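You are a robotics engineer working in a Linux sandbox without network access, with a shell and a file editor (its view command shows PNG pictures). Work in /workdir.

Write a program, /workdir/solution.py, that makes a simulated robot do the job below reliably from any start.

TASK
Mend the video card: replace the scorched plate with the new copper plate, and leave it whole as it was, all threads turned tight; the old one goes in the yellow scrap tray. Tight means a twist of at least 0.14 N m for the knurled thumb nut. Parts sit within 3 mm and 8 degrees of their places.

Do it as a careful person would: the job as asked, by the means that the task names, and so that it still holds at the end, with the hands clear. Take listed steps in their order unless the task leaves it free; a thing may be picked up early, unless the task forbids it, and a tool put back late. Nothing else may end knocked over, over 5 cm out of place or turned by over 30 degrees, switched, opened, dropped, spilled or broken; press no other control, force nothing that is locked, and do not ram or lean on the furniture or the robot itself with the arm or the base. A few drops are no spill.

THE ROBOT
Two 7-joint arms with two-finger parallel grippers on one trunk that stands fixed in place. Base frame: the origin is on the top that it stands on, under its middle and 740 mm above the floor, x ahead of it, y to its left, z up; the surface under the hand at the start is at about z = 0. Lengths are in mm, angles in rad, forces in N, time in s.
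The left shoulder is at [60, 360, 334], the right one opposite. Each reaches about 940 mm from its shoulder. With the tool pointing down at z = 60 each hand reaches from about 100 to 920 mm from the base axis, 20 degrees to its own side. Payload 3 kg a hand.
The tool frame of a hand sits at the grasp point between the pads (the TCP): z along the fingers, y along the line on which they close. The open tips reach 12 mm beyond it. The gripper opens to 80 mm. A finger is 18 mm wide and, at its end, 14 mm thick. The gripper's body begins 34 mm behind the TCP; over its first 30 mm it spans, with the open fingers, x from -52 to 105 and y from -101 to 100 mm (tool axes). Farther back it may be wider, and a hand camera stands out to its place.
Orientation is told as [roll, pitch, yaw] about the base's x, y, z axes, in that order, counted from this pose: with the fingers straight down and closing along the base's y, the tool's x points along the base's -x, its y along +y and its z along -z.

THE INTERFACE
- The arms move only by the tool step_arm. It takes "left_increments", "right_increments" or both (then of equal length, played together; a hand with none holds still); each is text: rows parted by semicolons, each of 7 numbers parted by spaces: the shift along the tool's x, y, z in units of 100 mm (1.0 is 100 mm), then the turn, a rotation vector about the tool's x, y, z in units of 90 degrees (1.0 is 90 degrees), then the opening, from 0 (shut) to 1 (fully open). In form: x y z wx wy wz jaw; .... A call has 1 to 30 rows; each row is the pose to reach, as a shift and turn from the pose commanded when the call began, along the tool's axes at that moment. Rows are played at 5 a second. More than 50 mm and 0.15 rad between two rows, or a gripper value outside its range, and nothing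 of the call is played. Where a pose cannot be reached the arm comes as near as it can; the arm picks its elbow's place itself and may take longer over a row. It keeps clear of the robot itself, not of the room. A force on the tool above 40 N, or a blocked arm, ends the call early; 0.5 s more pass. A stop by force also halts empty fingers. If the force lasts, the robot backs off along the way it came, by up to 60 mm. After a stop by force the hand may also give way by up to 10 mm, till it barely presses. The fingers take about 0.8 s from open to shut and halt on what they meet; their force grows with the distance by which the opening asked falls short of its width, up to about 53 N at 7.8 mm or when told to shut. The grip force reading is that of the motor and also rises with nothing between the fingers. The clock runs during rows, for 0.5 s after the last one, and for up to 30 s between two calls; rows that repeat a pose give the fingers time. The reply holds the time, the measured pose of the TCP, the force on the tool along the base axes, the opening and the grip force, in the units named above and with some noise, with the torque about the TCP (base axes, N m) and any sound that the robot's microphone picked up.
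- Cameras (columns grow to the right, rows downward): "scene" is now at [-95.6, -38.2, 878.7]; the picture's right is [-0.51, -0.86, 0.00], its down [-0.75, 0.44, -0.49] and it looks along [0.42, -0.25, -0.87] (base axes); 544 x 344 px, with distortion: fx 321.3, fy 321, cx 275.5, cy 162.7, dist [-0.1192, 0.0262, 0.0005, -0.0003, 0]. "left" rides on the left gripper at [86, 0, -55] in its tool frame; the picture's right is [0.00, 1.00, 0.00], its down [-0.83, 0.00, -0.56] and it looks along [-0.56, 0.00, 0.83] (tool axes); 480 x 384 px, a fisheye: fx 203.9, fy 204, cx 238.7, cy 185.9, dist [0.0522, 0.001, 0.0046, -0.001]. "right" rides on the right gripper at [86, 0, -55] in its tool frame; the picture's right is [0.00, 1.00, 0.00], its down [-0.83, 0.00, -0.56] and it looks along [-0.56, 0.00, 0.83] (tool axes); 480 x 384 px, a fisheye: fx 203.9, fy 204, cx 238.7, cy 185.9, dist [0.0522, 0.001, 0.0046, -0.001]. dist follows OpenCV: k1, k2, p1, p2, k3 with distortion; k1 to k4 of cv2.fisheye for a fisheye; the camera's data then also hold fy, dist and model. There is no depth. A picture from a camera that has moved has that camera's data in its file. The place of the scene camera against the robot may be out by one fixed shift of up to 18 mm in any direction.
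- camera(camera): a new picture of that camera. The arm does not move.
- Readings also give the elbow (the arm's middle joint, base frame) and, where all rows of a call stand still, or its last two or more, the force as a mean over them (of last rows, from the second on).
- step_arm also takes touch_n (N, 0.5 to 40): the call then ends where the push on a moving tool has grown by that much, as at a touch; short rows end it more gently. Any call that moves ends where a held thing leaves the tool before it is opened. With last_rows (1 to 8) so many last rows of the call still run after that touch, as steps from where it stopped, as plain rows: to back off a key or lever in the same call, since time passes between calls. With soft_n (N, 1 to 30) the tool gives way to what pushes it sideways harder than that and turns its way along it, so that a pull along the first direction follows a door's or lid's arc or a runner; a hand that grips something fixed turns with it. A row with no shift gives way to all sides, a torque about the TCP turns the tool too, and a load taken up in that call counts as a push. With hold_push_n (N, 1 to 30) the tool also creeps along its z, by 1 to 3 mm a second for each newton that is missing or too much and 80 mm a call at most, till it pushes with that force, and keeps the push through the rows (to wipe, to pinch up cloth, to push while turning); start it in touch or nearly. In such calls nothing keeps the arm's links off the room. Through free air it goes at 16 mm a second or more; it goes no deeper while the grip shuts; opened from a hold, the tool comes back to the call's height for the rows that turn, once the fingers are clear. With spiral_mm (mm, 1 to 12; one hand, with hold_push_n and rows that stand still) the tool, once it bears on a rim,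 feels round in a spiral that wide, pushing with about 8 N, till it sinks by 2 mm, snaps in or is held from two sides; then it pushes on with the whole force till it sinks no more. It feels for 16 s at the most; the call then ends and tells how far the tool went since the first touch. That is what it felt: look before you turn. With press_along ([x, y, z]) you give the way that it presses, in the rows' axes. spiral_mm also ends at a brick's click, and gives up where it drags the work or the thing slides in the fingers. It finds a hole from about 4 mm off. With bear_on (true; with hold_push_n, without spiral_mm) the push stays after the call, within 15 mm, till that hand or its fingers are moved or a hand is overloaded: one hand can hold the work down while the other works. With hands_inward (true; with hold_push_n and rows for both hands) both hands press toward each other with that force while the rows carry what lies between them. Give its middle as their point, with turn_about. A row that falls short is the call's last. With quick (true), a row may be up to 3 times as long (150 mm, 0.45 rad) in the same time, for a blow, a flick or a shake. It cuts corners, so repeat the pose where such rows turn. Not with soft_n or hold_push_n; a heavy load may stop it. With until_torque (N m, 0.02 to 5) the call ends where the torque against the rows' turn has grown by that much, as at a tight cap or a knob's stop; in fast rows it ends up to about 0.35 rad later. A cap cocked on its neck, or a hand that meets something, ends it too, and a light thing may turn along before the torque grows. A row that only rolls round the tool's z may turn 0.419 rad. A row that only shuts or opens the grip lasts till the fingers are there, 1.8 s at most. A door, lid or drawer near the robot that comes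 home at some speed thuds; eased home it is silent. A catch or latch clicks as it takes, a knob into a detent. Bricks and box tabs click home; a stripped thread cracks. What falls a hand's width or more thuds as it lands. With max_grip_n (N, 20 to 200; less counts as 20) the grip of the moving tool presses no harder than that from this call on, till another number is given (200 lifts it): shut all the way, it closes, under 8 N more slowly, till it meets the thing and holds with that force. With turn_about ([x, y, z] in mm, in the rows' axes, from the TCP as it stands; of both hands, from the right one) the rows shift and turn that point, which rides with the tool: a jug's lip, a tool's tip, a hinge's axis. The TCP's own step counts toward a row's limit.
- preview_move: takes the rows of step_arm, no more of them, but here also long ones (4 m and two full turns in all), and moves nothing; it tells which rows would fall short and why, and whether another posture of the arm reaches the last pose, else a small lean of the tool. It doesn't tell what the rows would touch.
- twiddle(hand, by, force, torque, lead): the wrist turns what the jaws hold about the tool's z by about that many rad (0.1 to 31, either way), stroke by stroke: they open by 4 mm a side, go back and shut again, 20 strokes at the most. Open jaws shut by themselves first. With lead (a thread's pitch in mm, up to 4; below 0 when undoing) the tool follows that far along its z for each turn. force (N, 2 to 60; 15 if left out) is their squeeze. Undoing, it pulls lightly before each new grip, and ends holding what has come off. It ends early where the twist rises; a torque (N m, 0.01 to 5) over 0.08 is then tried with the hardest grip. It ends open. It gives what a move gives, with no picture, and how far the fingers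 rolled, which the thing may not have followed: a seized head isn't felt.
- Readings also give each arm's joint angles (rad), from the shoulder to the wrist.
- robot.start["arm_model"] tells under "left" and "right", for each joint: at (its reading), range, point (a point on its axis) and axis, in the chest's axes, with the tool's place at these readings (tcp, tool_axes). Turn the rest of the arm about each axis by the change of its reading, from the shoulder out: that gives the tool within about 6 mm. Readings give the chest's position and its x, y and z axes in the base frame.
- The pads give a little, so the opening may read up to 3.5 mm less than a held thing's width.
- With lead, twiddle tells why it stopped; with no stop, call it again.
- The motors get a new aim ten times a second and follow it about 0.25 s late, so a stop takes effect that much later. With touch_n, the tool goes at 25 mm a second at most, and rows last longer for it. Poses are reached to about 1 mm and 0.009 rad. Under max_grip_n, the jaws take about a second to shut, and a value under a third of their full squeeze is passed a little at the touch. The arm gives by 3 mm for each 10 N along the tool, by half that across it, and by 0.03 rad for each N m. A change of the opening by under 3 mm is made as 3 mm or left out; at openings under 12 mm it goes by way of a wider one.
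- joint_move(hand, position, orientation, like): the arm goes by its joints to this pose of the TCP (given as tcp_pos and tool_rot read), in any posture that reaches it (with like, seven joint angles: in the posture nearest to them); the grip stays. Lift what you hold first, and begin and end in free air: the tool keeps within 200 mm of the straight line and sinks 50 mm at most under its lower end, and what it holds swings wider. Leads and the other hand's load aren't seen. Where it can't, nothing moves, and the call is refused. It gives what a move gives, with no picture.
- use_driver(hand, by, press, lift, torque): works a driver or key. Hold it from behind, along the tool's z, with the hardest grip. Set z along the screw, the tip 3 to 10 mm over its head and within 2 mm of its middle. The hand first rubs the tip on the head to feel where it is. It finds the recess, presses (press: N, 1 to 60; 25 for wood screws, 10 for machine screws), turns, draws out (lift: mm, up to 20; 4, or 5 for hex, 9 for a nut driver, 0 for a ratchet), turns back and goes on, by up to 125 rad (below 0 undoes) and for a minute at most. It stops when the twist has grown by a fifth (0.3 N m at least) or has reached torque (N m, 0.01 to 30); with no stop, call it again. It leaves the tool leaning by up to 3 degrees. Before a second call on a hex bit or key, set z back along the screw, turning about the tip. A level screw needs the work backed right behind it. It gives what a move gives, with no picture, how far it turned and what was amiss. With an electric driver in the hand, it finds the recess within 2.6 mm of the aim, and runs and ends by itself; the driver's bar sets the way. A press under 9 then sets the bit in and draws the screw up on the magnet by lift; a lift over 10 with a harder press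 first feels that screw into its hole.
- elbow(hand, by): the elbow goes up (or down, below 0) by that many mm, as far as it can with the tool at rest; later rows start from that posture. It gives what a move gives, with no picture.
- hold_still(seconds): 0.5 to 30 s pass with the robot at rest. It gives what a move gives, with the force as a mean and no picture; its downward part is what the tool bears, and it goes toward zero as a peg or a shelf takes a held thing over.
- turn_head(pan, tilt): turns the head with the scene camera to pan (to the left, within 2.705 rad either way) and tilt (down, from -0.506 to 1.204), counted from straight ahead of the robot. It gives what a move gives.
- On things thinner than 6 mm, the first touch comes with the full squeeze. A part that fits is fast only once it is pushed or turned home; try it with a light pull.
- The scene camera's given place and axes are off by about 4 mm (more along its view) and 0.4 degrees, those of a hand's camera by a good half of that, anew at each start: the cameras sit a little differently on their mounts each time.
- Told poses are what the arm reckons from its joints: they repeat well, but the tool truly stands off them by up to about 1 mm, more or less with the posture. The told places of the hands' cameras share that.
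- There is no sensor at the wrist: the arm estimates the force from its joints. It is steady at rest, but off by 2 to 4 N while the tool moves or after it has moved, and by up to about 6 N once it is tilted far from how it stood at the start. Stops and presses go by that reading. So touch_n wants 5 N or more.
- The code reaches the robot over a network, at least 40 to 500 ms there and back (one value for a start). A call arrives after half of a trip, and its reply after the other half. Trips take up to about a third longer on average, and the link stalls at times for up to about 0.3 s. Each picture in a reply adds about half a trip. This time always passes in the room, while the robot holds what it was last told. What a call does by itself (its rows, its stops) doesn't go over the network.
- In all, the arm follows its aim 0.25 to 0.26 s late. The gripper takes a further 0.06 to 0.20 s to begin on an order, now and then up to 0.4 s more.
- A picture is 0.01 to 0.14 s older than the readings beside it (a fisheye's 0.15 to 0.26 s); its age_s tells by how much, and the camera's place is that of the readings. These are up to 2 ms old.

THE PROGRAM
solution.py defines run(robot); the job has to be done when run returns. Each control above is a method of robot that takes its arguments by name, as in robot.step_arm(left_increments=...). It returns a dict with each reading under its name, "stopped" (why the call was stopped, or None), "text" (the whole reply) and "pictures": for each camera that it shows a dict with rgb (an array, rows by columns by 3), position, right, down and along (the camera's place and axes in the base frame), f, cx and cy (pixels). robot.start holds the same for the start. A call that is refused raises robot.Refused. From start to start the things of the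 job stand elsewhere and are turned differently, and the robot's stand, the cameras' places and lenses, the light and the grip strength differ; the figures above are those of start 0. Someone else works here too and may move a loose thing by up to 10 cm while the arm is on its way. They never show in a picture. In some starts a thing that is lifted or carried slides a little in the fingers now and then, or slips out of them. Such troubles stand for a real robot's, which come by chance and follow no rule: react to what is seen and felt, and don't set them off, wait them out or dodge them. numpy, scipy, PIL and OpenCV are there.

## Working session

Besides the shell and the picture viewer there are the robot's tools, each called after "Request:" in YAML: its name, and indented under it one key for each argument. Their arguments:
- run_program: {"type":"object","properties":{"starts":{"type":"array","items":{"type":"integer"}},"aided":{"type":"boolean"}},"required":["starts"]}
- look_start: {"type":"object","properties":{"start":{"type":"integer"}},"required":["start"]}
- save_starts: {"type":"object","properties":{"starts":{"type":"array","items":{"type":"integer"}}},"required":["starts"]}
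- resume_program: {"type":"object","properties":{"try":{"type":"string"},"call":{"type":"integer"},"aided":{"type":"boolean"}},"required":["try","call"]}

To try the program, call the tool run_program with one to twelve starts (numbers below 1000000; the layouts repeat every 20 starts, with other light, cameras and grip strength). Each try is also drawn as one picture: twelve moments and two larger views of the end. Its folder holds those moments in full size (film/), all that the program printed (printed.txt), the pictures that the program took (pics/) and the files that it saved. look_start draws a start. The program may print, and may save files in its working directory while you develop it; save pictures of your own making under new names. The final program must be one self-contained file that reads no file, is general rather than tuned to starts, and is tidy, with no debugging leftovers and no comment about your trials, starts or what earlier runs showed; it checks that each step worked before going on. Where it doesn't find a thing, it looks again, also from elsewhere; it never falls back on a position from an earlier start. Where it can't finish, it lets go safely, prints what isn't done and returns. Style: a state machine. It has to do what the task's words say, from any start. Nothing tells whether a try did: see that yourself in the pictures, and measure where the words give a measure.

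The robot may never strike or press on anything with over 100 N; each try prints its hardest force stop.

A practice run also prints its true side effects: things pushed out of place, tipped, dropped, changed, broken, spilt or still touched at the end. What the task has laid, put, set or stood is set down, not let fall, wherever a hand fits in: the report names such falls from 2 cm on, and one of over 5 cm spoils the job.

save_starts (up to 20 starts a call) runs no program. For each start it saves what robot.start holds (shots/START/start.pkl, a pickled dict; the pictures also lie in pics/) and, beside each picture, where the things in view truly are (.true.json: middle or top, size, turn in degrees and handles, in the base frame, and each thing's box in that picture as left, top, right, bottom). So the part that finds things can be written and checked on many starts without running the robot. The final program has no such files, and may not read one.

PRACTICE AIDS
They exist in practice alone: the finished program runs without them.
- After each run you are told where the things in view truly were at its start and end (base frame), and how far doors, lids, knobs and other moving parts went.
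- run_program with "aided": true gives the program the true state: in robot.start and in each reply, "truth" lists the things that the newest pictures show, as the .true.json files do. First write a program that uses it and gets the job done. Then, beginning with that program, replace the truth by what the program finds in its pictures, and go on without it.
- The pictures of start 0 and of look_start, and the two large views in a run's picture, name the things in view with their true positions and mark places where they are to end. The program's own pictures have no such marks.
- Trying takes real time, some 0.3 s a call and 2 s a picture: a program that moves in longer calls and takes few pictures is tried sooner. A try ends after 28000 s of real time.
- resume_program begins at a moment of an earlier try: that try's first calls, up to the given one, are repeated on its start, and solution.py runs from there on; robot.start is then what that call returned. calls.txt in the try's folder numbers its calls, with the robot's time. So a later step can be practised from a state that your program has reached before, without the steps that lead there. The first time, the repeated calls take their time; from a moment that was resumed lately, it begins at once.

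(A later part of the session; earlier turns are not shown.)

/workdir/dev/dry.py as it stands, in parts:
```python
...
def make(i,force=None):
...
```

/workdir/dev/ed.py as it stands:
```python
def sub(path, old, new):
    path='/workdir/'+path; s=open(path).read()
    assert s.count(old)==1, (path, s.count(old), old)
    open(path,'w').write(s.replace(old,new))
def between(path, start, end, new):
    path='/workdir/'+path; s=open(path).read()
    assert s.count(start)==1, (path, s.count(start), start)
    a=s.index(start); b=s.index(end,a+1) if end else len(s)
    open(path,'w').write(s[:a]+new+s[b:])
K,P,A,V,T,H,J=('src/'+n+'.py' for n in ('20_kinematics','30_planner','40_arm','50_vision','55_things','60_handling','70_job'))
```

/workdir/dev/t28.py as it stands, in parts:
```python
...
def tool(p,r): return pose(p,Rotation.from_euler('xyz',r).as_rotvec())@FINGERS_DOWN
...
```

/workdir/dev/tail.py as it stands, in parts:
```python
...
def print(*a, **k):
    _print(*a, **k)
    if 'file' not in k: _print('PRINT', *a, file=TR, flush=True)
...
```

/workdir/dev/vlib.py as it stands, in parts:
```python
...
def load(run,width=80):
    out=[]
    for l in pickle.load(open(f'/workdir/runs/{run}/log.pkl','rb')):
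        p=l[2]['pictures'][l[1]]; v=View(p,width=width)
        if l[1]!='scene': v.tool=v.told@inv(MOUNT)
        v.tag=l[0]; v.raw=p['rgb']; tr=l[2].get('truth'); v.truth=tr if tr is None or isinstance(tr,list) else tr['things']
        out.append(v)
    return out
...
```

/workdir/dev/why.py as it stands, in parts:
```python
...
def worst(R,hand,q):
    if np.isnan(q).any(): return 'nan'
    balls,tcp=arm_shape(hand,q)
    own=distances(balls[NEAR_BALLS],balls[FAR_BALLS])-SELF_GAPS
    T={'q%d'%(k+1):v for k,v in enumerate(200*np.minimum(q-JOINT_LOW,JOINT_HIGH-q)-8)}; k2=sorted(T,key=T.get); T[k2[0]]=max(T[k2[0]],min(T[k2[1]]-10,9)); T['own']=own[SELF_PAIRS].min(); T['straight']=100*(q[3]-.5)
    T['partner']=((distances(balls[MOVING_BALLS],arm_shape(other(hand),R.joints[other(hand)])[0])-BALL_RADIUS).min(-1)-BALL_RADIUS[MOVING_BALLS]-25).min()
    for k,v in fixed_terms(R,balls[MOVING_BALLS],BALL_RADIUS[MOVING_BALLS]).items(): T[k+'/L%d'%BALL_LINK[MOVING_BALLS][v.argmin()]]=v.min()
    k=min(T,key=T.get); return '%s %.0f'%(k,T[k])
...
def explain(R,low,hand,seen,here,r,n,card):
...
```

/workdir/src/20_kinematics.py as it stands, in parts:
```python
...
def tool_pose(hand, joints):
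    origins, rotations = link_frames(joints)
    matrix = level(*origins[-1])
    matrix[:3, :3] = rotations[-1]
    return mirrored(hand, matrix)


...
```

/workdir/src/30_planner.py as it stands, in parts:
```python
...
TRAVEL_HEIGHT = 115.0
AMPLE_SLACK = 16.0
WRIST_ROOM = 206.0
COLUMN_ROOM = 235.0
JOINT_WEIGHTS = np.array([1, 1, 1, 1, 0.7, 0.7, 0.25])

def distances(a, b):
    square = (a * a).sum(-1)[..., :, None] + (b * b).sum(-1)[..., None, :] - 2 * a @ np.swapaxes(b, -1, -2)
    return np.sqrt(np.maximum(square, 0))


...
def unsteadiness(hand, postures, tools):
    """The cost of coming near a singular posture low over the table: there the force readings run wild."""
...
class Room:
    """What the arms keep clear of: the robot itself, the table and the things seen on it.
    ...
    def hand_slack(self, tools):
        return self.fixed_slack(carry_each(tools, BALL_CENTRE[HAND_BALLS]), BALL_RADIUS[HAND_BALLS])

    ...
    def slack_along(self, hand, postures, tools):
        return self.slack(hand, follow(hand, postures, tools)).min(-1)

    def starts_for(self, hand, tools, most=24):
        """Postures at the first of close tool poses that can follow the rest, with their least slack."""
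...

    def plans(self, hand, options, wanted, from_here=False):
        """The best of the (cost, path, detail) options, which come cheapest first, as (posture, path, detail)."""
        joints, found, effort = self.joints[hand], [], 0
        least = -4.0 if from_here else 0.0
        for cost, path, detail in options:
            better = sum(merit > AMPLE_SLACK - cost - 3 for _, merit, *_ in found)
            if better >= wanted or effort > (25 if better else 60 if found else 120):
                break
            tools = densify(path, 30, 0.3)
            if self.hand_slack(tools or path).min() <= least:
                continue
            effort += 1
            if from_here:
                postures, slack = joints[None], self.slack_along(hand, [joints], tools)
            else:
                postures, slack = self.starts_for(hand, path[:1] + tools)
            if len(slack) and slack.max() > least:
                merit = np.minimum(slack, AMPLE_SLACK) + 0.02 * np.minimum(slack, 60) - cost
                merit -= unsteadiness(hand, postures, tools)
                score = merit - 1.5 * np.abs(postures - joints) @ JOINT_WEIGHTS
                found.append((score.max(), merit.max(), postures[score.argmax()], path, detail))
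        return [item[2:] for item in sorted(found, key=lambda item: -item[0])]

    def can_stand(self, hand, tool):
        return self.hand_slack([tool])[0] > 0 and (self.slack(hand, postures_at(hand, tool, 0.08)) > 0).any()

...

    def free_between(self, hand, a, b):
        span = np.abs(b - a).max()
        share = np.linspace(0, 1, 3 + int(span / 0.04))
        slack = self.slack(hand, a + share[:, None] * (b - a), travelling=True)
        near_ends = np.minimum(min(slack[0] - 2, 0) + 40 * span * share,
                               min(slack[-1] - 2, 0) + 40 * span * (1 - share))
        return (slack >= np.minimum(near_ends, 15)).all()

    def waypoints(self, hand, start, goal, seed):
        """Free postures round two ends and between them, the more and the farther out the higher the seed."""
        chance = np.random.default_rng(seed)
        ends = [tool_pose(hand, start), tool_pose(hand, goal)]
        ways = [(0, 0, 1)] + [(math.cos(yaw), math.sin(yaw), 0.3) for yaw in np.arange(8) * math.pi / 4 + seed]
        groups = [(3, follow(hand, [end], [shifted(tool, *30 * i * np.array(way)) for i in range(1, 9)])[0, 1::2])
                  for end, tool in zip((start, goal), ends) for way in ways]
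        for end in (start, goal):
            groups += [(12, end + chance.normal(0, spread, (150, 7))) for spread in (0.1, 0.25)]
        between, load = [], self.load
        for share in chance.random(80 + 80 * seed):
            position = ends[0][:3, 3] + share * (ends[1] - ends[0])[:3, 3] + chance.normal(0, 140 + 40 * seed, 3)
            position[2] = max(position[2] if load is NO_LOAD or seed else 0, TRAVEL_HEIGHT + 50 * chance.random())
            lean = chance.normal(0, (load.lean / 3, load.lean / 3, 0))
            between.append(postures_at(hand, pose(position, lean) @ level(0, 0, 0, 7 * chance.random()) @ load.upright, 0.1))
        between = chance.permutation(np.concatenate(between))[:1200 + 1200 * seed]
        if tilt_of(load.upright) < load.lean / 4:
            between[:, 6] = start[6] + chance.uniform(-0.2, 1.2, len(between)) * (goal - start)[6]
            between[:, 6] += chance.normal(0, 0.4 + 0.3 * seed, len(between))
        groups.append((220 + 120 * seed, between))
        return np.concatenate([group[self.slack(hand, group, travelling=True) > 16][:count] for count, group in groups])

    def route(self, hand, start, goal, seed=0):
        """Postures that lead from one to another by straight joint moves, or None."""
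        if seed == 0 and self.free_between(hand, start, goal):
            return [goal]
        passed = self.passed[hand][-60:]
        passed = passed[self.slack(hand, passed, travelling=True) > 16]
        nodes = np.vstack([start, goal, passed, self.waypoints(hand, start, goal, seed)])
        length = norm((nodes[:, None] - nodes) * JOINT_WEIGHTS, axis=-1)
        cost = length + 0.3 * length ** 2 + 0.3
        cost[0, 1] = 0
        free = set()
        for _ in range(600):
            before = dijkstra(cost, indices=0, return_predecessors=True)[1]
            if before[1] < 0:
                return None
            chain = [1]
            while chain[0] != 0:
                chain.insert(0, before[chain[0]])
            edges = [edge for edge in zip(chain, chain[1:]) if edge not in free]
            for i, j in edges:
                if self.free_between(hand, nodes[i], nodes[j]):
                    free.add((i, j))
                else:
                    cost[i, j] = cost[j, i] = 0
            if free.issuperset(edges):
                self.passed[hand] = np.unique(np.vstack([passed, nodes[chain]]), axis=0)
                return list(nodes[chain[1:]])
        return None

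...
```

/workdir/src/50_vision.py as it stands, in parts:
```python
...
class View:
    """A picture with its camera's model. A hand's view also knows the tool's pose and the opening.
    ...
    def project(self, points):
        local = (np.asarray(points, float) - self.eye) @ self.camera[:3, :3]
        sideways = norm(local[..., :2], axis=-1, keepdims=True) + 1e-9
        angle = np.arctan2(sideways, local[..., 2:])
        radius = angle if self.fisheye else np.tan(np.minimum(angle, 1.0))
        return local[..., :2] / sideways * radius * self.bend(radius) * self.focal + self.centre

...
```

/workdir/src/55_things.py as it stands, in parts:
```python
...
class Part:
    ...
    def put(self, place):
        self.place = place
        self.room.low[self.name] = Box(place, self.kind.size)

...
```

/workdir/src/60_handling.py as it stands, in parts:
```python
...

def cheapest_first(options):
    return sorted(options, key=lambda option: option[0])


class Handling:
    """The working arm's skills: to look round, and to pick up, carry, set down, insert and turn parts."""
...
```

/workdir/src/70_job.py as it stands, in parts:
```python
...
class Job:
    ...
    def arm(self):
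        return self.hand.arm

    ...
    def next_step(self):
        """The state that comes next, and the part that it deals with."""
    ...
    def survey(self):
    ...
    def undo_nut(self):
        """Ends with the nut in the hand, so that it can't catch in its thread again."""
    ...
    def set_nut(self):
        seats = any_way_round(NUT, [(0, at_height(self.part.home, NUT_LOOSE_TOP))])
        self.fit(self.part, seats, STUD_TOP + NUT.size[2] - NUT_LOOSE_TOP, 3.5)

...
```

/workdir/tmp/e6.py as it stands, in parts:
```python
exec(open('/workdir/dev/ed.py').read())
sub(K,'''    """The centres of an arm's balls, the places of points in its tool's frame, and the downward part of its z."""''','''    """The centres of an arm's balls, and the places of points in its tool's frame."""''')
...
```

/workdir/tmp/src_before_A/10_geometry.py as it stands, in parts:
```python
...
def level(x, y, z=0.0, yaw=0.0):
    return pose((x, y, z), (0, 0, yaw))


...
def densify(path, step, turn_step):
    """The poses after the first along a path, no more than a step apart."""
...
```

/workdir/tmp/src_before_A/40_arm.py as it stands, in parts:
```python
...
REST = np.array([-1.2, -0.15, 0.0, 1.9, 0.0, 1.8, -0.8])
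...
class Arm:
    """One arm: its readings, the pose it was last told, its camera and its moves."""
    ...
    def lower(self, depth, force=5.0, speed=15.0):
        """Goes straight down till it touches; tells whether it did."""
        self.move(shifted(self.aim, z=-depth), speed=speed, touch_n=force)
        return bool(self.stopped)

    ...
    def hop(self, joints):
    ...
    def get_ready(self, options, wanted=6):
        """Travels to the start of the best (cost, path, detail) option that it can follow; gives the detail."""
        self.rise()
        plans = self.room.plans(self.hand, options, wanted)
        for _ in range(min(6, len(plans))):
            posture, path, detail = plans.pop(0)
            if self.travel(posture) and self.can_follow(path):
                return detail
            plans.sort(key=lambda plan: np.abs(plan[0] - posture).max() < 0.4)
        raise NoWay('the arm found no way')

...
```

```bash
cd /workdir; export OMP_NUM_THREADS=1; python3 - <<'EOF'
exec(open('/workdir/dev/ed.py').read())
between(P,"    def plans(self, hand, options, wanted, from_here=False):","    def can_stand(",'''    def plans(self, hand, options, wanted, from_here=False):
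        """The best of the (cost, path, detail) options, which come cheapest first, as (posture, path, detail)."""
        joints, found, merits, effort = self.joints[hand], [], [], 0
        least = -4.0 if from_here else 0.0
        for cost, path, detail in options:
            better = sum(merit > AMPLE_SLACK - cost - 3 for merit in merits)
            if better >= wanted or effort > (25 if better else 60 if found else 120):
                break
            tools = densify(path, 30, 0.3)
            if self.hand_slack(tools or path).min() <= least:
                continue
            effort += 1
            if from_here:
                postures, slack = joints[None], self.slack_along(hand, [joints], tools)
            else:
                postures, slack = self.starts_for(hand, path[:1] + tools)
            if len(slack) and slack.max() > least:
                merit = np.minimum(slack, AMPLE_SLACK) + 0.02 * np.minimum(slack, 60) - cost
                merit -= unsteadiness(hand, postures, tools)
                merits.append(merit.max())
                effort_to_get_there = 1.5 * np.abs(postures - joints) @ JOINT_WEIGHTS
                found += [(loss, (posture, path, detail)) for loss, posture in zip(effort_to_get_there - merit, postures)]
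        return [plan for _, plan in cheapest_first(found)]

''')
sub(H,'''def cheapest_first(options):
    return sorted(options, key=lambda option: option[0])


''','')
sub(P,'''def distances(a, b):''','''def cheapest_first(options):
    return sorted(options, key=lambda option: option[0])


def distances(a, b):''')
sub(A,'''            plans.sort(key=lambda plan: np.abs(plan[0] - posture).max() < 0.4)''','''            plans.sort(key=lambda plan: np.abs((plan[0] - posture) * JOINT_WEIGHTS).max() < 0.5)''')
EOF
cat > dev/k5.py <<'EOF'
exec(open("/workdir/dev/k1.py").read().split("for a in sys.argv[1]")[0])
import pickle
job,card=make(15,'right'); job.survey(); 
for st in range(2):
    state,job.part=job.next_step(); getattr(job,state.name.lower())()
state,job.part=job.next_step()
R=job.room
print('at',job.arm.joints,job.arm.tool[:3,3])
got=[]
def travel(s,goal): got.append(goal); return False
Arm.travel=travel
try: job.undo_nut()
except Trouble as e: print(e)
for q in got:
    print(q,tool_pose('right',q)[:3,3].round(),R.slack('right',q,True).round(1),worst(R,'right',q))
    for seed in range(3):
        t=time.time(); r=R.route('right',job.arm.joints,q,seed); print('   ',seed,r and len(r),'%.0fs'%(time.time()-t),flush=True)
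        if r: break
pickle.dump((R.__dict__,job.arm.joints,got),open('/workdir/tmp/r15.pkl','wb'))
EOF
timeout 500 python3 dev/k5.py 2>&1 | cut -c1-150
```

```text
at [ 0.03  0.1   0.74  2.75 -2.66 -0.39  0.97] [ 152.76 -144.08  115.  ]
the arm found no way
[ 0.46 -0.14  1.48  2.79 -2.78 -0.39  0.55] [ -42. -174.  115.] 1.5 mast/L5 1
    0 None 5s
    1 None 6s
    2 None 8s
[ 0.56  0.29  1.75  2.84  2.43 -0.45  1.79] [ -42. -174.  115.] 7.3 mast/L4 7
    0 None 7s
    1 None 7s
    2 None 8s
[-2.58 -0.31 -1.39  2.85  2.4  -0.46  1.83] [ -42. -174.  115.] 10.6 mast/L4 11
    0 None 9s
    1 None 8s
    2 None 10s
[ 0.46 -0.16  1.46  2.8  -2.71 -0.4   0.47] [ -42. -174.  115.] 2.2 mast/L5 2
    0 2 0s
[ 0.57  0.35  1.76  2.86  2.33 -0.48  1.91] [ -42. -174.  115.] 11.0 q6 11
    0 None 8s
    1 None 7s
    2 None 9s
[-2.57 -0.35 -1.38  2.86  2.33 -0.48  1.91] [ -42. -174.  115.] 11.0 q6 11
    0 None 8s
    1 None 9s
    2 None 10s
```

```bash
cd /workdir; export OMP_NUM_THREADS=1; python3 - <<'EOF'
exec(open('/workdir/dev/ed.py').read())
sub(P,"    def free_between(self, hand, a, b):","    def free_between(self, hand, a, b, margin):")
sub(P,"return (slack >= np.minimum(near_ends, 15)).all()","return (slack >= np.minimum(near_ends, margin)).all()")
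sub(P,"""        return np.concatenate([group[self.slack(hand, group, travelling=True) > 16][:count] for count, group in groups])""",
"""        return np.concatenate([self.free_ones(hand, group, ROUTE_MARGINS[seed])[:count] for count, group in groups])""")
sub(P,"""        if seed == 0 and self.free_between(hand, start, goal):
            return [goal]
        passed = self.passed[hand][-60:]
        passed = passed[self.slack(hand, passed, travelling=True) > 16]
""","""        margin = ROUTE_MARGINS[seed]
        if seed == 0 and self.free_between(hand, start, goal, margin):
            return [goal]
        passed = self.free_ones(hand, self.passed[hand][-60:], margin)
""")
sub(P,"if self.free_between(hand, nodes[i], nodes[j]):","if self.free_between(hand, nodes[i], nodes[j], margin):")
sub(P,"    def free_between(","""    def free_ones(self, hand, postures, margin):
        return postures[self.slack(hand, postures, travelling=True) > margin + 1]

    def free_between(""")
sub(P,"AMPLE_SLACK = 16.0\n","AMPLE_SLACK = 16.0\nROUTE_MARGINS = (15, 10, 4)\n")
sub(A,"for seed in range(3):","for seed in range(len(ROUTE_MARGINS)):")
EOF
cat > dev/k6.py <<'EOF'
exec(open("/workdir/dev/k1.py").read().split("for a in sys.argv[1]")[0])
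import pickle
d,q0,got=pickle.load(open('/workdir/tmp/r15.pkl','rb')); R=Room(); R.__dict__.update(d)
for q in got:
    print(q,tool_pose('right',q)[:3,3].round(),R.slack('right',q,True).round(1),worst(R,'right',q))
    for seed in range(3):
        R.passed['right']=np.zeros((0,7))
        t=time.time(); r=R.route('right',q0,q,seed); print('   ',seed,r and len(r),'%.0fs'%(time.time()-t),flush=True)
        if r: break
EOF
timeout 500 python3 dev/k6.py 2>&1 | cut -c1-150
```

```text
[ 0.46 -0.14  1.48  2.79 -2.78 -0.39  0.55] [ -42. -174.  115.] 1.5 mast/L5 1
    0 None 6s
    1 None 6s
    2 2 1s
[ 0.56  0.29  1.75  2.84  2.43 -0.45  1.79] [ -42. -174.  115.] 7.3 mast/L4 7
    0 None 6s
    1 None 7s
    2 None 8s
[-2.58 -0.31 -1.39  2.85  2.4  -0.46  1.83] [ -42. -174.  115.] 10.6 mast/L4 11
    0 None 9s
    1 None 8s
    2 None 11s
[ 0.46 -0.16  1.46  2.8  -2.71 -0.4   0.47] [ -42. -174.  115.] 2.2 mast/L5 2
    0 2 0s
[ 0.57  0.35  1.76  2.86  2.33 -0.48  1.91] [ -42. -174.  115.] 11.0 q6 11
    0 None 7s
    1 None 7s
    2 None 8s
[-2.57 -0.35 -1.38  2.86  2.33 -0.48  1.91] [ -42. -174.  115.] 11.0 q6 11
    0 None 8s
    1 None 8s
    2 None 10s
```

```bash
cd /workdir; export OMP_NUM_THREADS=1; (timeout 570 python3 dev/dry.py 15 v > tmp/d15.txt 2>&1 &) ; timeout 570 python3 dev/dry.py 16,6,11 > tmp/d18.txt 2>&1; while pgrep -f dev/dry.py >/dev/null; do sleep 3; done; cut -c1-250 tmp/d18.txt tmp/d15.txt
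```

```text
16 right UNDO_NUT1 second nut TROUBLE the arm found no way 3s
16 left DONE F+/14/16/1s n/3/12/3s n/0/14/10s <left> n/7/18/6s n/0/13/0s n/1/7/3s n/2/10/2s n/3/9/7s n/6/6/3s n/2/10/1s n/2/7/1s n/2/14/2s n/1/17/1s n/3/19/1s n/1/20/1s n/5/33/0s
6 left FIT_NEW_PLATE copper plate TROUBLE the arm found no way HIGH 0s
6 left DONE F+/15/11/1s F+/1/9/10s F+/0/9/6s F+/3/9/13s F+/0/9/1s F+/5/-8/3s F+/3/9/4s F-/10/9/4s <left> F+/3/9/4s n/4/9/3s n/3/8/2s F+/5/14/9s F+/1/12/8s F+/3/8/9s F+/1/17/7s F+/10/5/1s
11 right DONE F+/16/15/1s F+/4/8/9s F+/0/8/10s F+/4/9/2s F+/0/9/1s F+/8/-8/8s F+/3/8/2s n/6/9/3s n/2/9/2s !F+/9/4/12s !F-/15/9/3s F-/5/8/7s F-/4/4/2s F-/5/3/8s F+/10/21/7s F+/5/9/1s
15 right SURVEY F- hops 24 slack 1 11s {'right': -3.9, 'left': -4.6} low views 3 
15 right UNDO_NUT0 F- hops 4 slack 9 2s stroke -0.8 tilt 0.25 
15 right PARK_NUT0 F- hops 0 slack 9 12s [  75. -105.   30.]
15 right UNDO_NUT1 F- hops 4 slack 3 15s stroke -1.6 tilt 0.00 
15 right PARK_NUT1 F- hops 0 slack -1000 2s SHORT ['set_jaw', 'release', 'set_down', 'lay_aside'] 0/3 [ 216. -209.   16.] [-2.36 -0.29  2.86  2.8  -2.29 -0.1  -1.91] SHORT ['move', 'hover', 'rise', 'release'] 0/12 [ 216. -209.   26.] [-2.36 -0.29  2.
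15 right PARK_COOLER F- hops 5 slack 2 6s [-180.  105.    0.]
15 right PARK_COOLER F- hops 11 slack 2 24s [ 255. -240.    0.]
15 right SCRAP_OLD_PLATE n hops 13 slack 11 8s HIGH 
15 right FIT_NEW_PLATE F- hops 9 slack 6 9s HIGH 
15 right SEAT_COOLER F- hops 13 slack 6 5s HIGH 
15 right SEAT_COOLER F- hops 18 slack 2 26s HIGH 
15 right SET_NUT1 F- hops 3 slack 0 13s 
15 right TIGHTEN_NUT1 F+ hops 12 slack 12 23s stroke 0.8 tilt 0.00 
15 right SET_NUT0 first nut TROUBLE the arm found no way HIGH 236s
```

```bash
cd /workdir; export OMP_NUM_THREADS=1; cat > dev/k7.py <<'EOF'
exec(open("/workdir/dev/k1.py").read().split("for a in sys.argv[1]")[0])
job,card=make(15,'right'); job.survey(); R=job.room
job.nuts[0].put(card@level(75,-105,24)); job.nuts[1].put(job.nuts[1].home); job.part=job.nuts[0]
q=np.array([0.46,-0.16,1.46,2.8,-2.71,-0.4,0.47]) if sys.argv[1]=='a' else REST
job.arm.hop(q)
_travel=Arm.travel
def travel(s,goal):
    t=time.time(); r=_travel(s,goal); print('travel',goal,tool_pose('right',goal)[:3,3].round(),worst(R,'right',goal),r,'%.0fs'%(time.time()-t),flush=True); return r
Arm.travel=travel
try: job.set_nut()
except Trouble as e: print(e)
print(OUT)
for R_,low,hand,seen,here,r in ALL[-2:]: explain(R_,low,hand,seen,here,r,8,card)
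EOF
(timeout 500 python3 dev/k7.py a > tmp/a.txt 2>&1 &); timeout 500 python3 dev/k7.py b 2>&1 | cut -c1-190;  while pgrep -f dev/k7.py >/dev/null; do sleep 3; done; cut -c1-190 tmp/a.txt
```

```text
travel [ 1.64  0.14 -0.66  2.66 -2.78 -0.49  0.39] [ 153. -144.  115.] q5 7 True 0s
["{'right': -3.9, 'left': -4.6}", 'low views 3']
  options 30 found 94 here None
   [('OK mast/L7', 11), ('OK q5', 5), ('OK own', 4), ('path mast/L4', 3), ('path q7', 2), ('path q5', 2), ('OK q6', 2), ('OK shroud/L7', 1)]
   9.0 OK own 9 at 1/18 [ 153. -144.   97.] [-0.33  0.1   1.07  2.85 -2.5  -0.21 -1.72] (of 91) grip [0. 0.] p0.25 -> [ 86. -63.] y45
   10.6 OK mast/L7 18 at 14/18 [ 86. -63.  75.] [ 0.9   0.17  0.69  2.7   2.55 -0.08  0.33] (of 67) grip [0. 0.] p0.25 -> [ 86. -63.] y15
   0.0 OK own 2 at 7/18 [ 152. -145.   54.] [ 1.8   0.29 -0.91  2.83 -2.06 -0.26  1.14] (of 49) grip [0. 0.] p0.00 -> [ 86. -63.] y45
   12.1 OK q5 11 at 5/18 [ 152. -145.   18.] [ 0.5   0.49  0.3   2.61 -2.76 -0.2  -2.48] (of 30) grip [0. 0.] p0.25 -> [ 86. -63.] y-15
   8.1 OK mast/L7 12 at 14/18 [ 86. -63.  74.] [ 2.13  0.29 -0.94  2.74 -1.97 -0.33  1.39] (of 34) grip [0. 0.] p0.12 -> [ 86. -63.] y-15
   13.0 path mast/L4 -16 at 17/22 [ 86. -63.  94.] [ 1.35 -0.03  0.42  2.92  1.73  0.03  1.36] (of 91) grip [0. 0.] p0.25 -> [ 86. -63.] y45
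   0.0 OK mast/L7 3 at 14/18 [ 86. -63.  73.] [ 2.32  0.47 -1.05  2.6  -2.16 -0.49  0.66] (of 38) grip [0. 0.] p0.00 -> [ 86. -63.] y45
   9.0 OK q5 9 at 0/22 [ 153. -144.  115.] [ 1.17  0.03 -0.24  2.74 -2.79 -0.37  1.39] (of 54) grip [0. 0.] p0.12 -> [ 86. -63.] y45
   3.1 OK mast/L7 5 at 14/18 [ 86. -63.  73.] [ 2.38  0.52 -1.11  2.62 -2.08 -0.53  1.11] (of 49) grip [0. 0.] p0.00 -> [ 86. -63.] y-15
   9.7 OK q6 9 at 0/20 [ 153. -144.  115.] [ 1.94  0.19 -1.    2.68 -2.65 -0.51  0.23] (of 24) grip [0. 0.] p0.12 -> [ 86. -63.] y-45
  options 10 found 9 here [ 1.38  0.32 -0.48  2.69 -2.44 -0.34 -0.04]
   [('OK mast/L7', 6), ('OK col0/L7', 2), ('OK q6', 1), ('hand col0', 1)]
   3.1 OK mast/L7 11 at 8/12 [ 86. -63.  74.] [ 1.88  0.29 -0.7   2.66 -2.17 -0.36  1.06] (of 1) grip [-0.  0.] p0.12 -> [ 86. -63.] y-15
   4.7 OK mast/L7 12 at 10/14 [ 86. -63.  74.] [ 2.01  0.26 -0.81  2.71 -2.08 -0.3   1.51] (of 1) grip [-0.  0.] p0.12 -> [ 86. -63.] y-45
   1.6 OK mast/L7 8 at 8/12 [ 86. -63.  74.] [ 1.82  0.33 -0.61  2.58 -2.31 -0.42  0.7 ] (of 1) grip [-0.  0.] p0.12 -> [ 86. -63.] y15
   7.1 OK col0/L7 10 at 6/16 [  72. -142.   80.] [ 1.77  0.14 -0.63  2.84 -2.36 -0.29  0.64] (of 1) grip [-0.  0.] p0.12 -> [ 86. -63.] y-15
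   7.1 OK q6 11 at 7/16 [150. -66.  80.] [ 1.71  0.36 -0.7   2.54 -2.31 -0.48  0.63] (of 1) grip [-0.  0.] p0.12 -> [ 86. -63.] y-15
   8.7 OK col0/L7 11 at 5/16 [  88. -143.   80.] [ 1.72  0.14 -0.67  2.84 -2.34 -0.29  0.65] (of 1) grip [-0.  0.] p0.12 -> [ 86. -63.] y-45
   8.7 OK mast/L7 12 at 12/16 [ 86. -63.  74.] [ 2.04  0.27 -0.84  2.72 -2.05 -0.3   1.48] (of 1) grip [-0.  0.] p0.12 -> [ 86. -63.] y-45
   5.6 OK mast/L7 8 at 12/16 [ 86. -63.  74.] [ 1.8   0.33 -0.6   2.58 -2.32 -0.42  0.72] (of 1) grip [-0.  0.] p0.12 -> [ 86. -63.] y15
   5.6 OK mast/L7 8 at 12/16 [ 86. -63.  74.] [ 1.84  0.34 -0.64  2.58 -2.29 -0.43  0.69] (of 1) grip [-0.  0.] p0.12 -> [ 86. -63.] y15
travel [ 1.64  0.14 -0.66  2.66 -2.78 -0.49  0.39] [ 153. -144.  115.] q5 7 True 1s
["{'right': -3.9, 'left': -4.6}", 'low views 3']
  options 30 found 94 here None
   [('OK mast/L7', 11), ('OK q5', 5), ('OK own', 4), ('path mast/L4', 3), ('path q7', 2), ('path q5', 2), ('OK q6', 2), ('OK shroud/L7', 1)]
   9.0 OK own 9 at 1/18 [ 153. -144.   97.] [-0.33  0.1   1.07  2.85 -2.5  -0.21 -1.72] (of 91) grip [0. 0.] p0.25 -> [ 86. -63.] y45
   10.6 OK mast/L7 18 at 14/18 [ 86. -63.  75.] [ 0.9   0.17  0.69  2.7   2.55 -0.08  0.33] (of 67) grip [0. 0.] p0.25 -> [ 86. -63.] y15
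   0.0 OK own 2 at 7/18 [ 152. -145.   54.] [ 1.8   0.29 -0.91  2.83 -2.06 -0.26  1.14] (of 49) grip [0. 0.] p0.00 -> [ 86. -63.] y45
   12.1 OK q5 11 at 5/18 [ 152. -145.   18.] [ 0.5   0.49  0.3   2.61 -2.76 -0.2  -2.48] (of 30) grip [0. 0.] p0.25 -> [ 86. -63.] y-15
   8.1 OK mast/L7 12 at 14/18 [ 86. -63.  74.] [ 2.13  0.29 -0.94  2.74 -1.97 -0.33  1.39] (of 34) grip [0. 0.] p0.12 -> [ 86. -63.] y-15
   13.0 path mast/L4 -16 at 17/22 [ 86. -63.  94.] [ 1.35 -0.03  0.42  2.92  1.73  0.03  1.36] (of 91) grip [0. 0.] p0.25 -> [ 86. -63.] y45
   0.0 OK mast/L7 3 at 14/18 [ 86. -63.  73.] [ 2.32  0.47 -1.05  2.6  -2.16 -0.49  0.66] (of 38) grip [0. 0.] p0.00 -> [ 86. -63.] y45
   9.0 OK q5 9 at 0/22 [ 153. -144.  115.] [ 1.17  0.03 -0.24  2.74 -2.79 -0.37  1.39] (of 54) grip [0. 0.] p0.12 -> [ 86. -63.] y45
   3.1 OK mast/L7 5 at 14/18 [ 86. -63.  73.] [ 2.38  0.52 -1.11  2.62 -2.08 -0.53  1.11] (of 49) grip [0. 0.] p0.00 -> [ 86. -63.] y-15
   9.7 OK q6 9 at 0/20 [ 153. -144.  115.] [ 1.94  0.19 -1.    2.68 -2.65 -0.51  0.23] (of 24) grip [0. 0.] p0.12 -> [ 86. -63.] y-45
  options 10 found 9 here [ 1.38  0.32 -0.48  2.69 -2.44 -0.34 -0.04]
   [('OK mast/L7', 6), ('OK col0/L7', 2), ('OK q6', 1), ('hand col0', 1)]
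   3.1 OK mast/L7 11 at 8/12 [ 86. -63.  74.] [ 1.88  0.29 -0.7   2.66 -2.17 -0.36  1.06] (of 1) grip [-0.  0.] p0.12 -> [ 86. -63.] y-15
   4.7 OK mast/L7 12 at 10/14 [ 86. -63.  74.] [ 2.01  0.26 -0.81  2.71 -2.08 -0.3   1.51] (of 1) grip [-0.  0.] p0.12 -> [ 86. -63.] y-45
   1.6 OK mast/L7 8 at 8/12 [ 86. -63.  74.] [ 1.82  0.33 -0.61  2.58 -2.31 -0.42  0.7 ] (of 1) grip [-0.  0.] p0.12 -> [ 86. -63.] y15
   7.1 OK col0/L7 10 at 6/16 [  72. -142.   80.] [ 1.77  0.14 -0.63  2.84 -2.36 -0.29  0.64] (of 1) grip [-0.  0.] p0.12 -> [ 86. -63.] y-15
   7.1 OK q6 11 at 7/16 [150. -66.  80.] [ 1.71  0.36 -0.7   2.54 -2.31 -0.48  0.63] (of 1) grip [-0.  0.] p0.12 -> [ 86. -63.] y-15
   8.7 OK col0/L7 11 at 5/16 [  88. -143.   80.] [ 1.72  0.14 -0.67  2.84 -2.34 -0.29  0.65] (of 1) grip [-0.  0.] p0.12 -> [ 86. -63.] y-45
   8.7 OK mast/L7 12 at 12/16 [ 86. -63.  74.] [ 2.04  0.27 -0.84  2.72 -2.05 -0.3   1.48] (of 1) grip [-0.  0.] p0.12 -> [ 86. -63.] y-45
   5.6 OK mast/L7 8 at 12/16 [ 86. -63.  74.] [ 1.8   0.33 -0.6   2.58 -2.32 -0.42  0.72] (of 1) grip [-0.  0.] p0.12 -> [ 86. -63.] y15
   5.6 OK mast/L7 8 at 12/16 [ 86. -63.  74.] [ 1.84  0.34 -0.64  2.58 -2.29 -0.43  0.69] (of 1) grip [-0.  0.] p0.12 -> [ 86. -63.] y15
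```

```bash
cd /workdir; export OMP_NUM_THREADS=1; python3 - <<'EOF'
exec(open('/workdir/dev/ed.py').read())
sub(P,"        passed = self.free_ones(hand, self.passed[hand][-60:], margin)\n","        passed = self.free_ones(hand, self.passed[hand], margin - 6)\n")
sub(P,"self.passed[hand] = np.unique(np.vstack([passed, nodes[chain]]), axis=0)","self.passed[hand] = np.vstack([self.passed[hand], nodes[chain]])[-70:]")
sub(P,"""        if seed == 0 and self.free_between(hand, start, goal, margin):
            return [goal]
""","")
sub(P,"""        margin = ROUTE_MARGINS[seed]
""","""        margin = ROUTE_MARGINS[seed]
        if seed == 0 and self.free_between(hand, start, goal, margin):
            self.passed[hand] = np.vstack([self.passed[hand], start, goal])[-70:]
            return [goal]
""")
EOF
sed -n '/def route/,/return None$/p' src/30_planner.py | head -50; (timeout 1500 python3 dev/dry.py 15 v > tmp/d15.txt 2>&1 &) ; sed -n '1,200p' runs/029_start59/trace.txt | grep -n "^==\|slide\|PRINT\|picture" | cut -c1-220 | head -40
```

```text
    def route(self, hand, start, goal, seed=0):
        """Postures that lead from one to another by straight joint moves, or None."""
        margin = ROUTE_MARGINS[seed]
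        if seed == 0 and self.free_between(hand, start, goal, margin):
            self.passed[hand] = np.vstack([self.passed[hand], start, goal])[-70:]
            return [goal]
        passed = self.free_ones(hand, self.passed[hand], margin - 6)
        nodes = np.vstack([start, goal, passed, self.waypoints(hand, start, goal, seed)])
        length = norm((nodes[:, None] - nodes) * JOINT_WEIGHTS, axis=-1)
        cost = length + 0.3 * length ** 2 + 0.3
        cost[0, 1] = 0
        free = set()
        for _ in range(600):
            before = dijkstra(cost, indices=0, return_predecessors=True)[1]
            if before[1] < 0:
                return None
1:== SURVEY None right t0
3:   #2 picture 0 
16:   #15 picture 1 
19:   #18 picture 2 
22:   #21 picture 3 
25:   #24 picture 4 
37:   #29 picture 5 
40:   #32 picture 6 
43:   #35 picture 7 
46:   #38 picture 8 
48:== UNDO_NUT first nut right t62
56:   #46 picture 9 nut [195.0, 56.0, 64.0] y-90.0 t0; nut [195.0, -116.0, 64.0] y-90.0 t0
81:   #70 picture 10 nut [195.0, 56.0, 64.0] y-90.0 t0; nut [195.0, -116.0, 88.0] y0.0 t0
83:  slide 0.50 [ -0.     0.    -8.   100.   149.66   0.  ]
84:== PARK_NUT first nut right t167
89:PRINT Trouble at "take the thumb nuts off": the first nut slipped out of the fingers.
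90:== RECOVER first nut right t174
100:   #82 picture 11 nut [195.0, 56.0, 64.0] y-90.0 t0; nut [257.0, -163.0, 9.0] y70.0 t90
104:   #86 picture 12 nut [195.0, 56.0, 64.0] y-90.0 t0; nut [257.0, -163.0, 9.0] y70.0 t90
110:   #92 picture 13 nut [195.0, 56.0, 64.0] y-90.0 t0; nut [257.0, -163.0, 9.0] y70.0 t90
114:   #96 picture 14 nut [195.0, 56.0, 64.0] y-90.0 t0; nut [257.0, -163.0, 9.0] y70.0 t90
139:   #101 picture 15 nut [195.0, 56.0, 64.0] y-90.0 t0; nut [257.0, -163.0, 9.0] y70.0 t90
142:   #104 picture 16 nut [195.0, 56.0, 64.0] y-90.0 t0; nut [257.0, -163.0, 9.0] y70.0 t90
145:   #107 picture 17 nut [195.0, 56.0, 64.0] y-90.0 t0; nut [257.0, -163.0, 9.0] y70.0 t90
148:   #110 picture 18 nut [195.0, 56.0, 64.0] y-90.0 t0; nut [257.0, -163.0, 9.0] y70.0 t90
172:   #114 picture 19 nut [195.0, 56.0, 64.0] y-90.0 t0; nut [257.0, -163.0, 9.0] y70.0 t90
175:   #117 picture 20 nut [195.0, 56.0, 64.0] y-90.0 t0; nut [257.0, -163.0, 9.0] y70.0 t90
179:   #121 picture 21 nut [195.0, 56.0, 64.0] y-90.0 t0; nut [257.0, -163.0, 9.0] y70.0 t90
182:   #124 picture 22 nut [195.0, 56.0, 64.0] y-90.0 t0; nut [257.0, -163.0, 9.0] y70.0 t90
```

```bash
cd /workdir; cat runs/029_start59/printed.txt | head; sed -n 78,116p runs/029_start59/trace.txt | cut -c1-230; cat dev/rl.py; python3 - <<'EOF'
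import pickle,numpy as np,cv2
src=''.join(open('/workdir/src/'+f).read() for f in sorted(__import__('os').listdir('/workdir/src')))
exec(src)
L=pickle.load(open('/workdir/runs/029_start59/log.pkl','rb'))
ims=[]
for i in (10,11,12,13,14):
    e=L[i]; v=View(e['pic'],e['shift'],e['tool'],e['width'],e['white'])
    c=np.array([257,-163,9.]) if i>10 else np.array([195,-116,88.])
    p=v.project(c).round().astype(int); im=cv2.copyMakeBorder(np.asarray(e['pic']['rgb']),50,50,50,50,0)
    ims.append(cv2.resize(im[p[1]+10:p[1]+90,p[0]+10:p[0]+90],None,fx=4,fy=4,interpolation=cv2.INTER_CUBIC))
cv2.imwrite('/workdir/tmp/m.png',np.hstack(ims)[...,::-1])
EOF
```

```text
Trouble at "take the thumb nuts off": the first nut slipped out of the fingers.
Trouble at "put things right after a trouble": the first nut is not to be seen.
Trouble at "put things right after a trouble": the first nut is not to be seen.
Trouble at "put things right after a trouble": the first nut is not to be seen.
Trouble at "put things right after a trouble": the first nut is not to be seen.
Not done: take the thumb nuts off; take the shroud and the heat sink off; put the scorched plate in the tray; fit the copper plate; put the heat sink and the shroud back; put the thumb nuts back; turn the thumb nuts tight; check the card.
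end t576 calls 260
   #67 t163 r rows12 {'max_grip_n': 32} [195.0, -115.7, 71.8] [0.002, -0.002, 1.18] F [0.1, 0.5, -0.5] Mz 0.13 w 18.5 [ 0.06  0.56  1.24  2.71  1.93 -0.57 -1.93]  
   #68 t165 r rows6 {'touch_n': 12} [194.7, -115.9, 76.5] [0.002, 0.0, 1.178] F [-0.2, 0.8, -1.8] Mz -0.02 w 18.5 [ 0.12  0.47  1.18  2.68  2.08 -0.5  -2.07]  
   #69 t167 r rows5 {'touch_n': 14, 'max_grip_n': 200} [194.7, -116.1, 91.9] [0.002, 0.0, 1.178] F [0.4, -0.1, -2.7] Mz 0.03 w 18.5 [ 0.06  0.43  1.23  2.66  2.21 -0.51 -2.2 ]  
   #70 picture 10 nut [195.0, 56.0, 64.0] y-90.0 t0; nut [195.0, -116.0, 88.0] y0.0 t0
  fit NUT 1 [ 193.61 -115.79  100.38    0.13   -0.03  134.99] q0.89 moved [ 1.    0.56  0.47 -0.03 -0.    0.  ]
  slide 0.50 [ -0.     0.    -8.   100.   149.66   0.  ]
== PARK_NUT first nut right t167
  plans 8 0.9s [ 0.3   0.35  1.02  2.45  2.5  -0.43  0.27] slack 9.0
  plans 7 1.4s [ 0.79 -0.08  0.42  2.86  0.09  0.35 -0.45] slack 11.7
  plans 11 0.4s [ 0.06  0.43  1.23  2.66  2.21 -0.51 -2.2 ] slack 9.0
   #72 t174 r rows13  [270.6, -167.1, 68.5] [0.004, -0.003, 1.344] F [-0.3, 0.5, 0.2] Mz 0.17 w 0.0 [-0.1   0.45  1.05  2.65  2.12 -0.46 -2.61]  stopped in row 8 (right hand): the held thing left the tool; the commanded pose is no
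PRINT Trouble at "take the thumb nuts off": the first nut slipped out of the fingers.
== RECOVER first nut right t174
   #73 t175 r rows3  [270.5, -166.8, 68.8] [0.0, -0.002, 1.344] F [-0.2, 0.7, 0.7] Mz 0.21 w 38.0 [-0.09  0.45  1.05  2.65  2.12 -0.46 -2.6 ]  
   #74 t177 r rows3  [270.9, -167.4, 114.6] [0.004, -0.002, 1.345] F [0.3, 1.1, -1.8] Mz 0.01 w 38.0 [-0.38  0.43  1.33  2.62  2.31 -0.57 -2.81]  
  plans 3 0.0s [-0.34 -1.43  1.44  2.95  1.42  1.45 -1.49] slack 9.4
   #75 t179 r joint_move  [329.1, -121.9, 132.7] [-0.222, -0.286, 1.394] F [-1.3, -0.9, -3.6] Mz -0.12 w 38.0 [-0.32  0.05  1.29  2.68  2.16 -0.17 -2.58] dev 0.06 
   #76 t180 r joint_move  [345.6, -81.2, 158.1] [-0.294, -0.438, 1.532] F [1.1, -3.1, -3.7] Mz 0.11 w 38.0 [-0.38 -0.34  1.4   2.76  1.93  0.26 -2.24] dev 0.05 
   #77 t182 r joint_move  [328.2, -69.8, 165.2] [-0.236, -0.426, 1.622] F [0.4, -0.3, -2.9] Mz -0.05 w 38.0 [-0.35 -0.65  1.39  2.82  1.76  0.61 -2.03] dev 0.03 
   #78 t184 r joint_move  [298.4, -100.2, 155.0] [-0.091, -0.262, 1.555] F [0.7, 0.6, -2.8] Mz 0.06 w 38.0 [-0.33 -0.99  1.41  2.88  1.57  0.99 -1.75] dev 0.07 
   #79 t186 r joint_move  [271.1, -167.1, 149.9] [-0.001, -0.002, 1.344] F [0.6, 0.2, -2.3] Mz 0.16 w 38.0 [-0.33 -1.36  1.43  2.95  1.4   1.39 -1.48] dev 0.06 
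   #81 t188 r rows3  [271.2, -166.9, 149.9] [-0.001, -0.002, 1.346] F [0.5, 0.1, -2.2] Mz 0.15 w 80.0 [-0.33 -1.36  1.43  2.95  1.4   1.39 -1.48]  
   #82 picture 11 nut [195.0, 56.0, 64.0] y-90.0 t0; nut [257.0, -163.0, 9.0] y70.0 t90
   #83 t192 r joint_move  [293.0, -86.0, 206.0] [-0.148, 0.051, 2.78] F [-0.3, -1.1, -2.8] Mz 0.09 w 80.0 [-0.31 -1.25  1.3   2.8   1.33  1.26 -2.79] dev 0.10 
   #84 t193 r joint_move  [270.3, -167.1, 150.1] [-0.003, 0.0, 2.696] F [0.5, 0.8, -0.9] Mz 0.1 w 80.0 [-0.31 -1.27  1.41  2.96  1.36  1.3  -2.81] dev 0.09 
   #85 t195 r rows3  [270.6, -166.2, 149.7] [-0.002, 0.002, 2.696] F [0.1, 0.4, -1.1] Mz 0.09 w 80.0 [-0.31 -1.27  1.41  2.96  1.36  1.3  -2.81]  
   #86 picture 12 nut [195.0, 56.0, 64.0] y-90.0 t0; nut [257.0, -163.0, 9.0] y70.0 t90
   #87 t197 r joint_move  [291.5, -120.1, 169.6] [-0.181, 0.005, 2.587] F [-0.5, -0.9, -3.3] Mz 0.02 w 80.0 [-0.3  -1.19  1.37  2.91  1.46  1.16 -2.71] dev 0.03 
   #88 t200 r joint_move  [290.3, -124.1, 168.2] [-0.082, -0.119, 1.325] F [-1.3, -0.4, -0.7] Mz 0.13 w 80.0 [-0.29 -1.22  1.39  2.9   1.42  1.17 -1.4 ] dev 0.09 
   #89 t203 r joint_move  [289.3, -130.9, 166.7] [0.031, -0.118, 0.042] F [-1.4, 0.6, -0.8] Mz 0.04 w 80.0 [-0.32 -1.42  1.44  2.89  1.45  1.34 -0.12] dev 0.02 
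   #90 t204 r joint_move  [270.2, -165.6, 149.4] [0.0, -0.003, -0.002] F [0.5, 2.0, -1.5] Mz 0.19 w 80.0 [-0.31 -1.29  1.42  2.96  1.36  1.32 -0.12] dev 0.08 
   #91 t206 r rows3  [270.6, -165.8, 149.4] [-0.002, -0.003, -0.002] F [0.3, 2.1, -1.3] Mz 0.19 w 80.0 [-0.31 -1.29  1.42  2.95  1.36  1.32 -0.12]  
   #92 picture 13 nut [195.0, 56.0, 64.0] y-90.0 t0; nut [257.0, -163.0, 9.0] y70.0 t90
   #93 t210 r joint_move  [256.1, -76.8, 169.9] [0.044, 0.21, -1.133] F [0.7, -1.1, -2.7] Mz 0.09 w 80.0 [-0.29 -1.24  1.37  2.85  1.49  1.36  1.1 ] dev 0.06 
   #94 t211 r joint_move  [271.1, -166.7, 149.6] [0.002, 0.005, -1.358] F [-1.4, 0.7, -2.0] Mz 0.09 w 80.0 [-0.32 -1.32  1.42  2.96  1.38  1.35  1.23] dev 0.05 
   #95 t212 r rows3  [271.0, -166.2, 149.6] [0.001, 0.003, -1.354] F [-1.3, 0.5, -2.1] Mz 0.11 w 80.0 [-0.32 -1.32  1.42  2.95  1.38  1.35  1.23]  
   #96 picture 14 nut [195.0, 56.0, 64.0] y-90.0 t0; nut [257.0, -163.0, 9.0] y70.0 t90
  fit NUT 4 [ 270.63 -167.13   76.5     0.32   -0.2   144.51] q0.00 moved [ 0.  0.  0. -0. -0. -0.]
  fit NUT 4 [ 278.8  -172.35   62.85  -12.97   -0.4   143.91] q0.05 moved [ -9.76  -0.48 -13.6   -3.21   9.53  -0.13]
exec(open('/workdir/dev/vlib.py').read())
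def views(run):
    out=[]; W={}
    for l in pickle.load(open(f'/workdir/runs/{run}/log.pkl','rb')):
        if l['cam']!='scene' and l['tool'][2,3]>250: W.setdefault(l['cam'],[]).append(white_of(l['pic']))
        v=View(l['pic'],np.zeros(6) if l['shift'] is None else l['shift'],l['tool'],l['width'] or 80,l['white'] if l.get('white') is not None else np.median(W.get(l['cam'],[np.ones(3)]),0)); v.raw=l['pic']['rgb']; v.truth=l['truth']; v.state=l['state']; v.n=l['n']; out.append(v)
    return out
def tagged(v,i,sc=1):
    im=cv2.resize(v.raw[:,:,::-1],None,fx=sc,fy=sc,interpolation=cv2.INTER_CUBIC); cv2.putText(im,'%d %s'%(i,v.state),(5,20),0,0.6,(0,255,255),1); return im
if __name__=='__main__' and len(sys.argv)>2 and sys.argv[0].endswith('rl.py'):
    V=views(sys.argv[1]); idx=eval(sys.argv[2]); sc=float(sys.argv[3]) if len(sys.argv)>3 else 1
    sheet([tagged(V[i],i,sc) for i in idx],int(sys.argv[4]) if len(sys.argv)>4 else 4)
```

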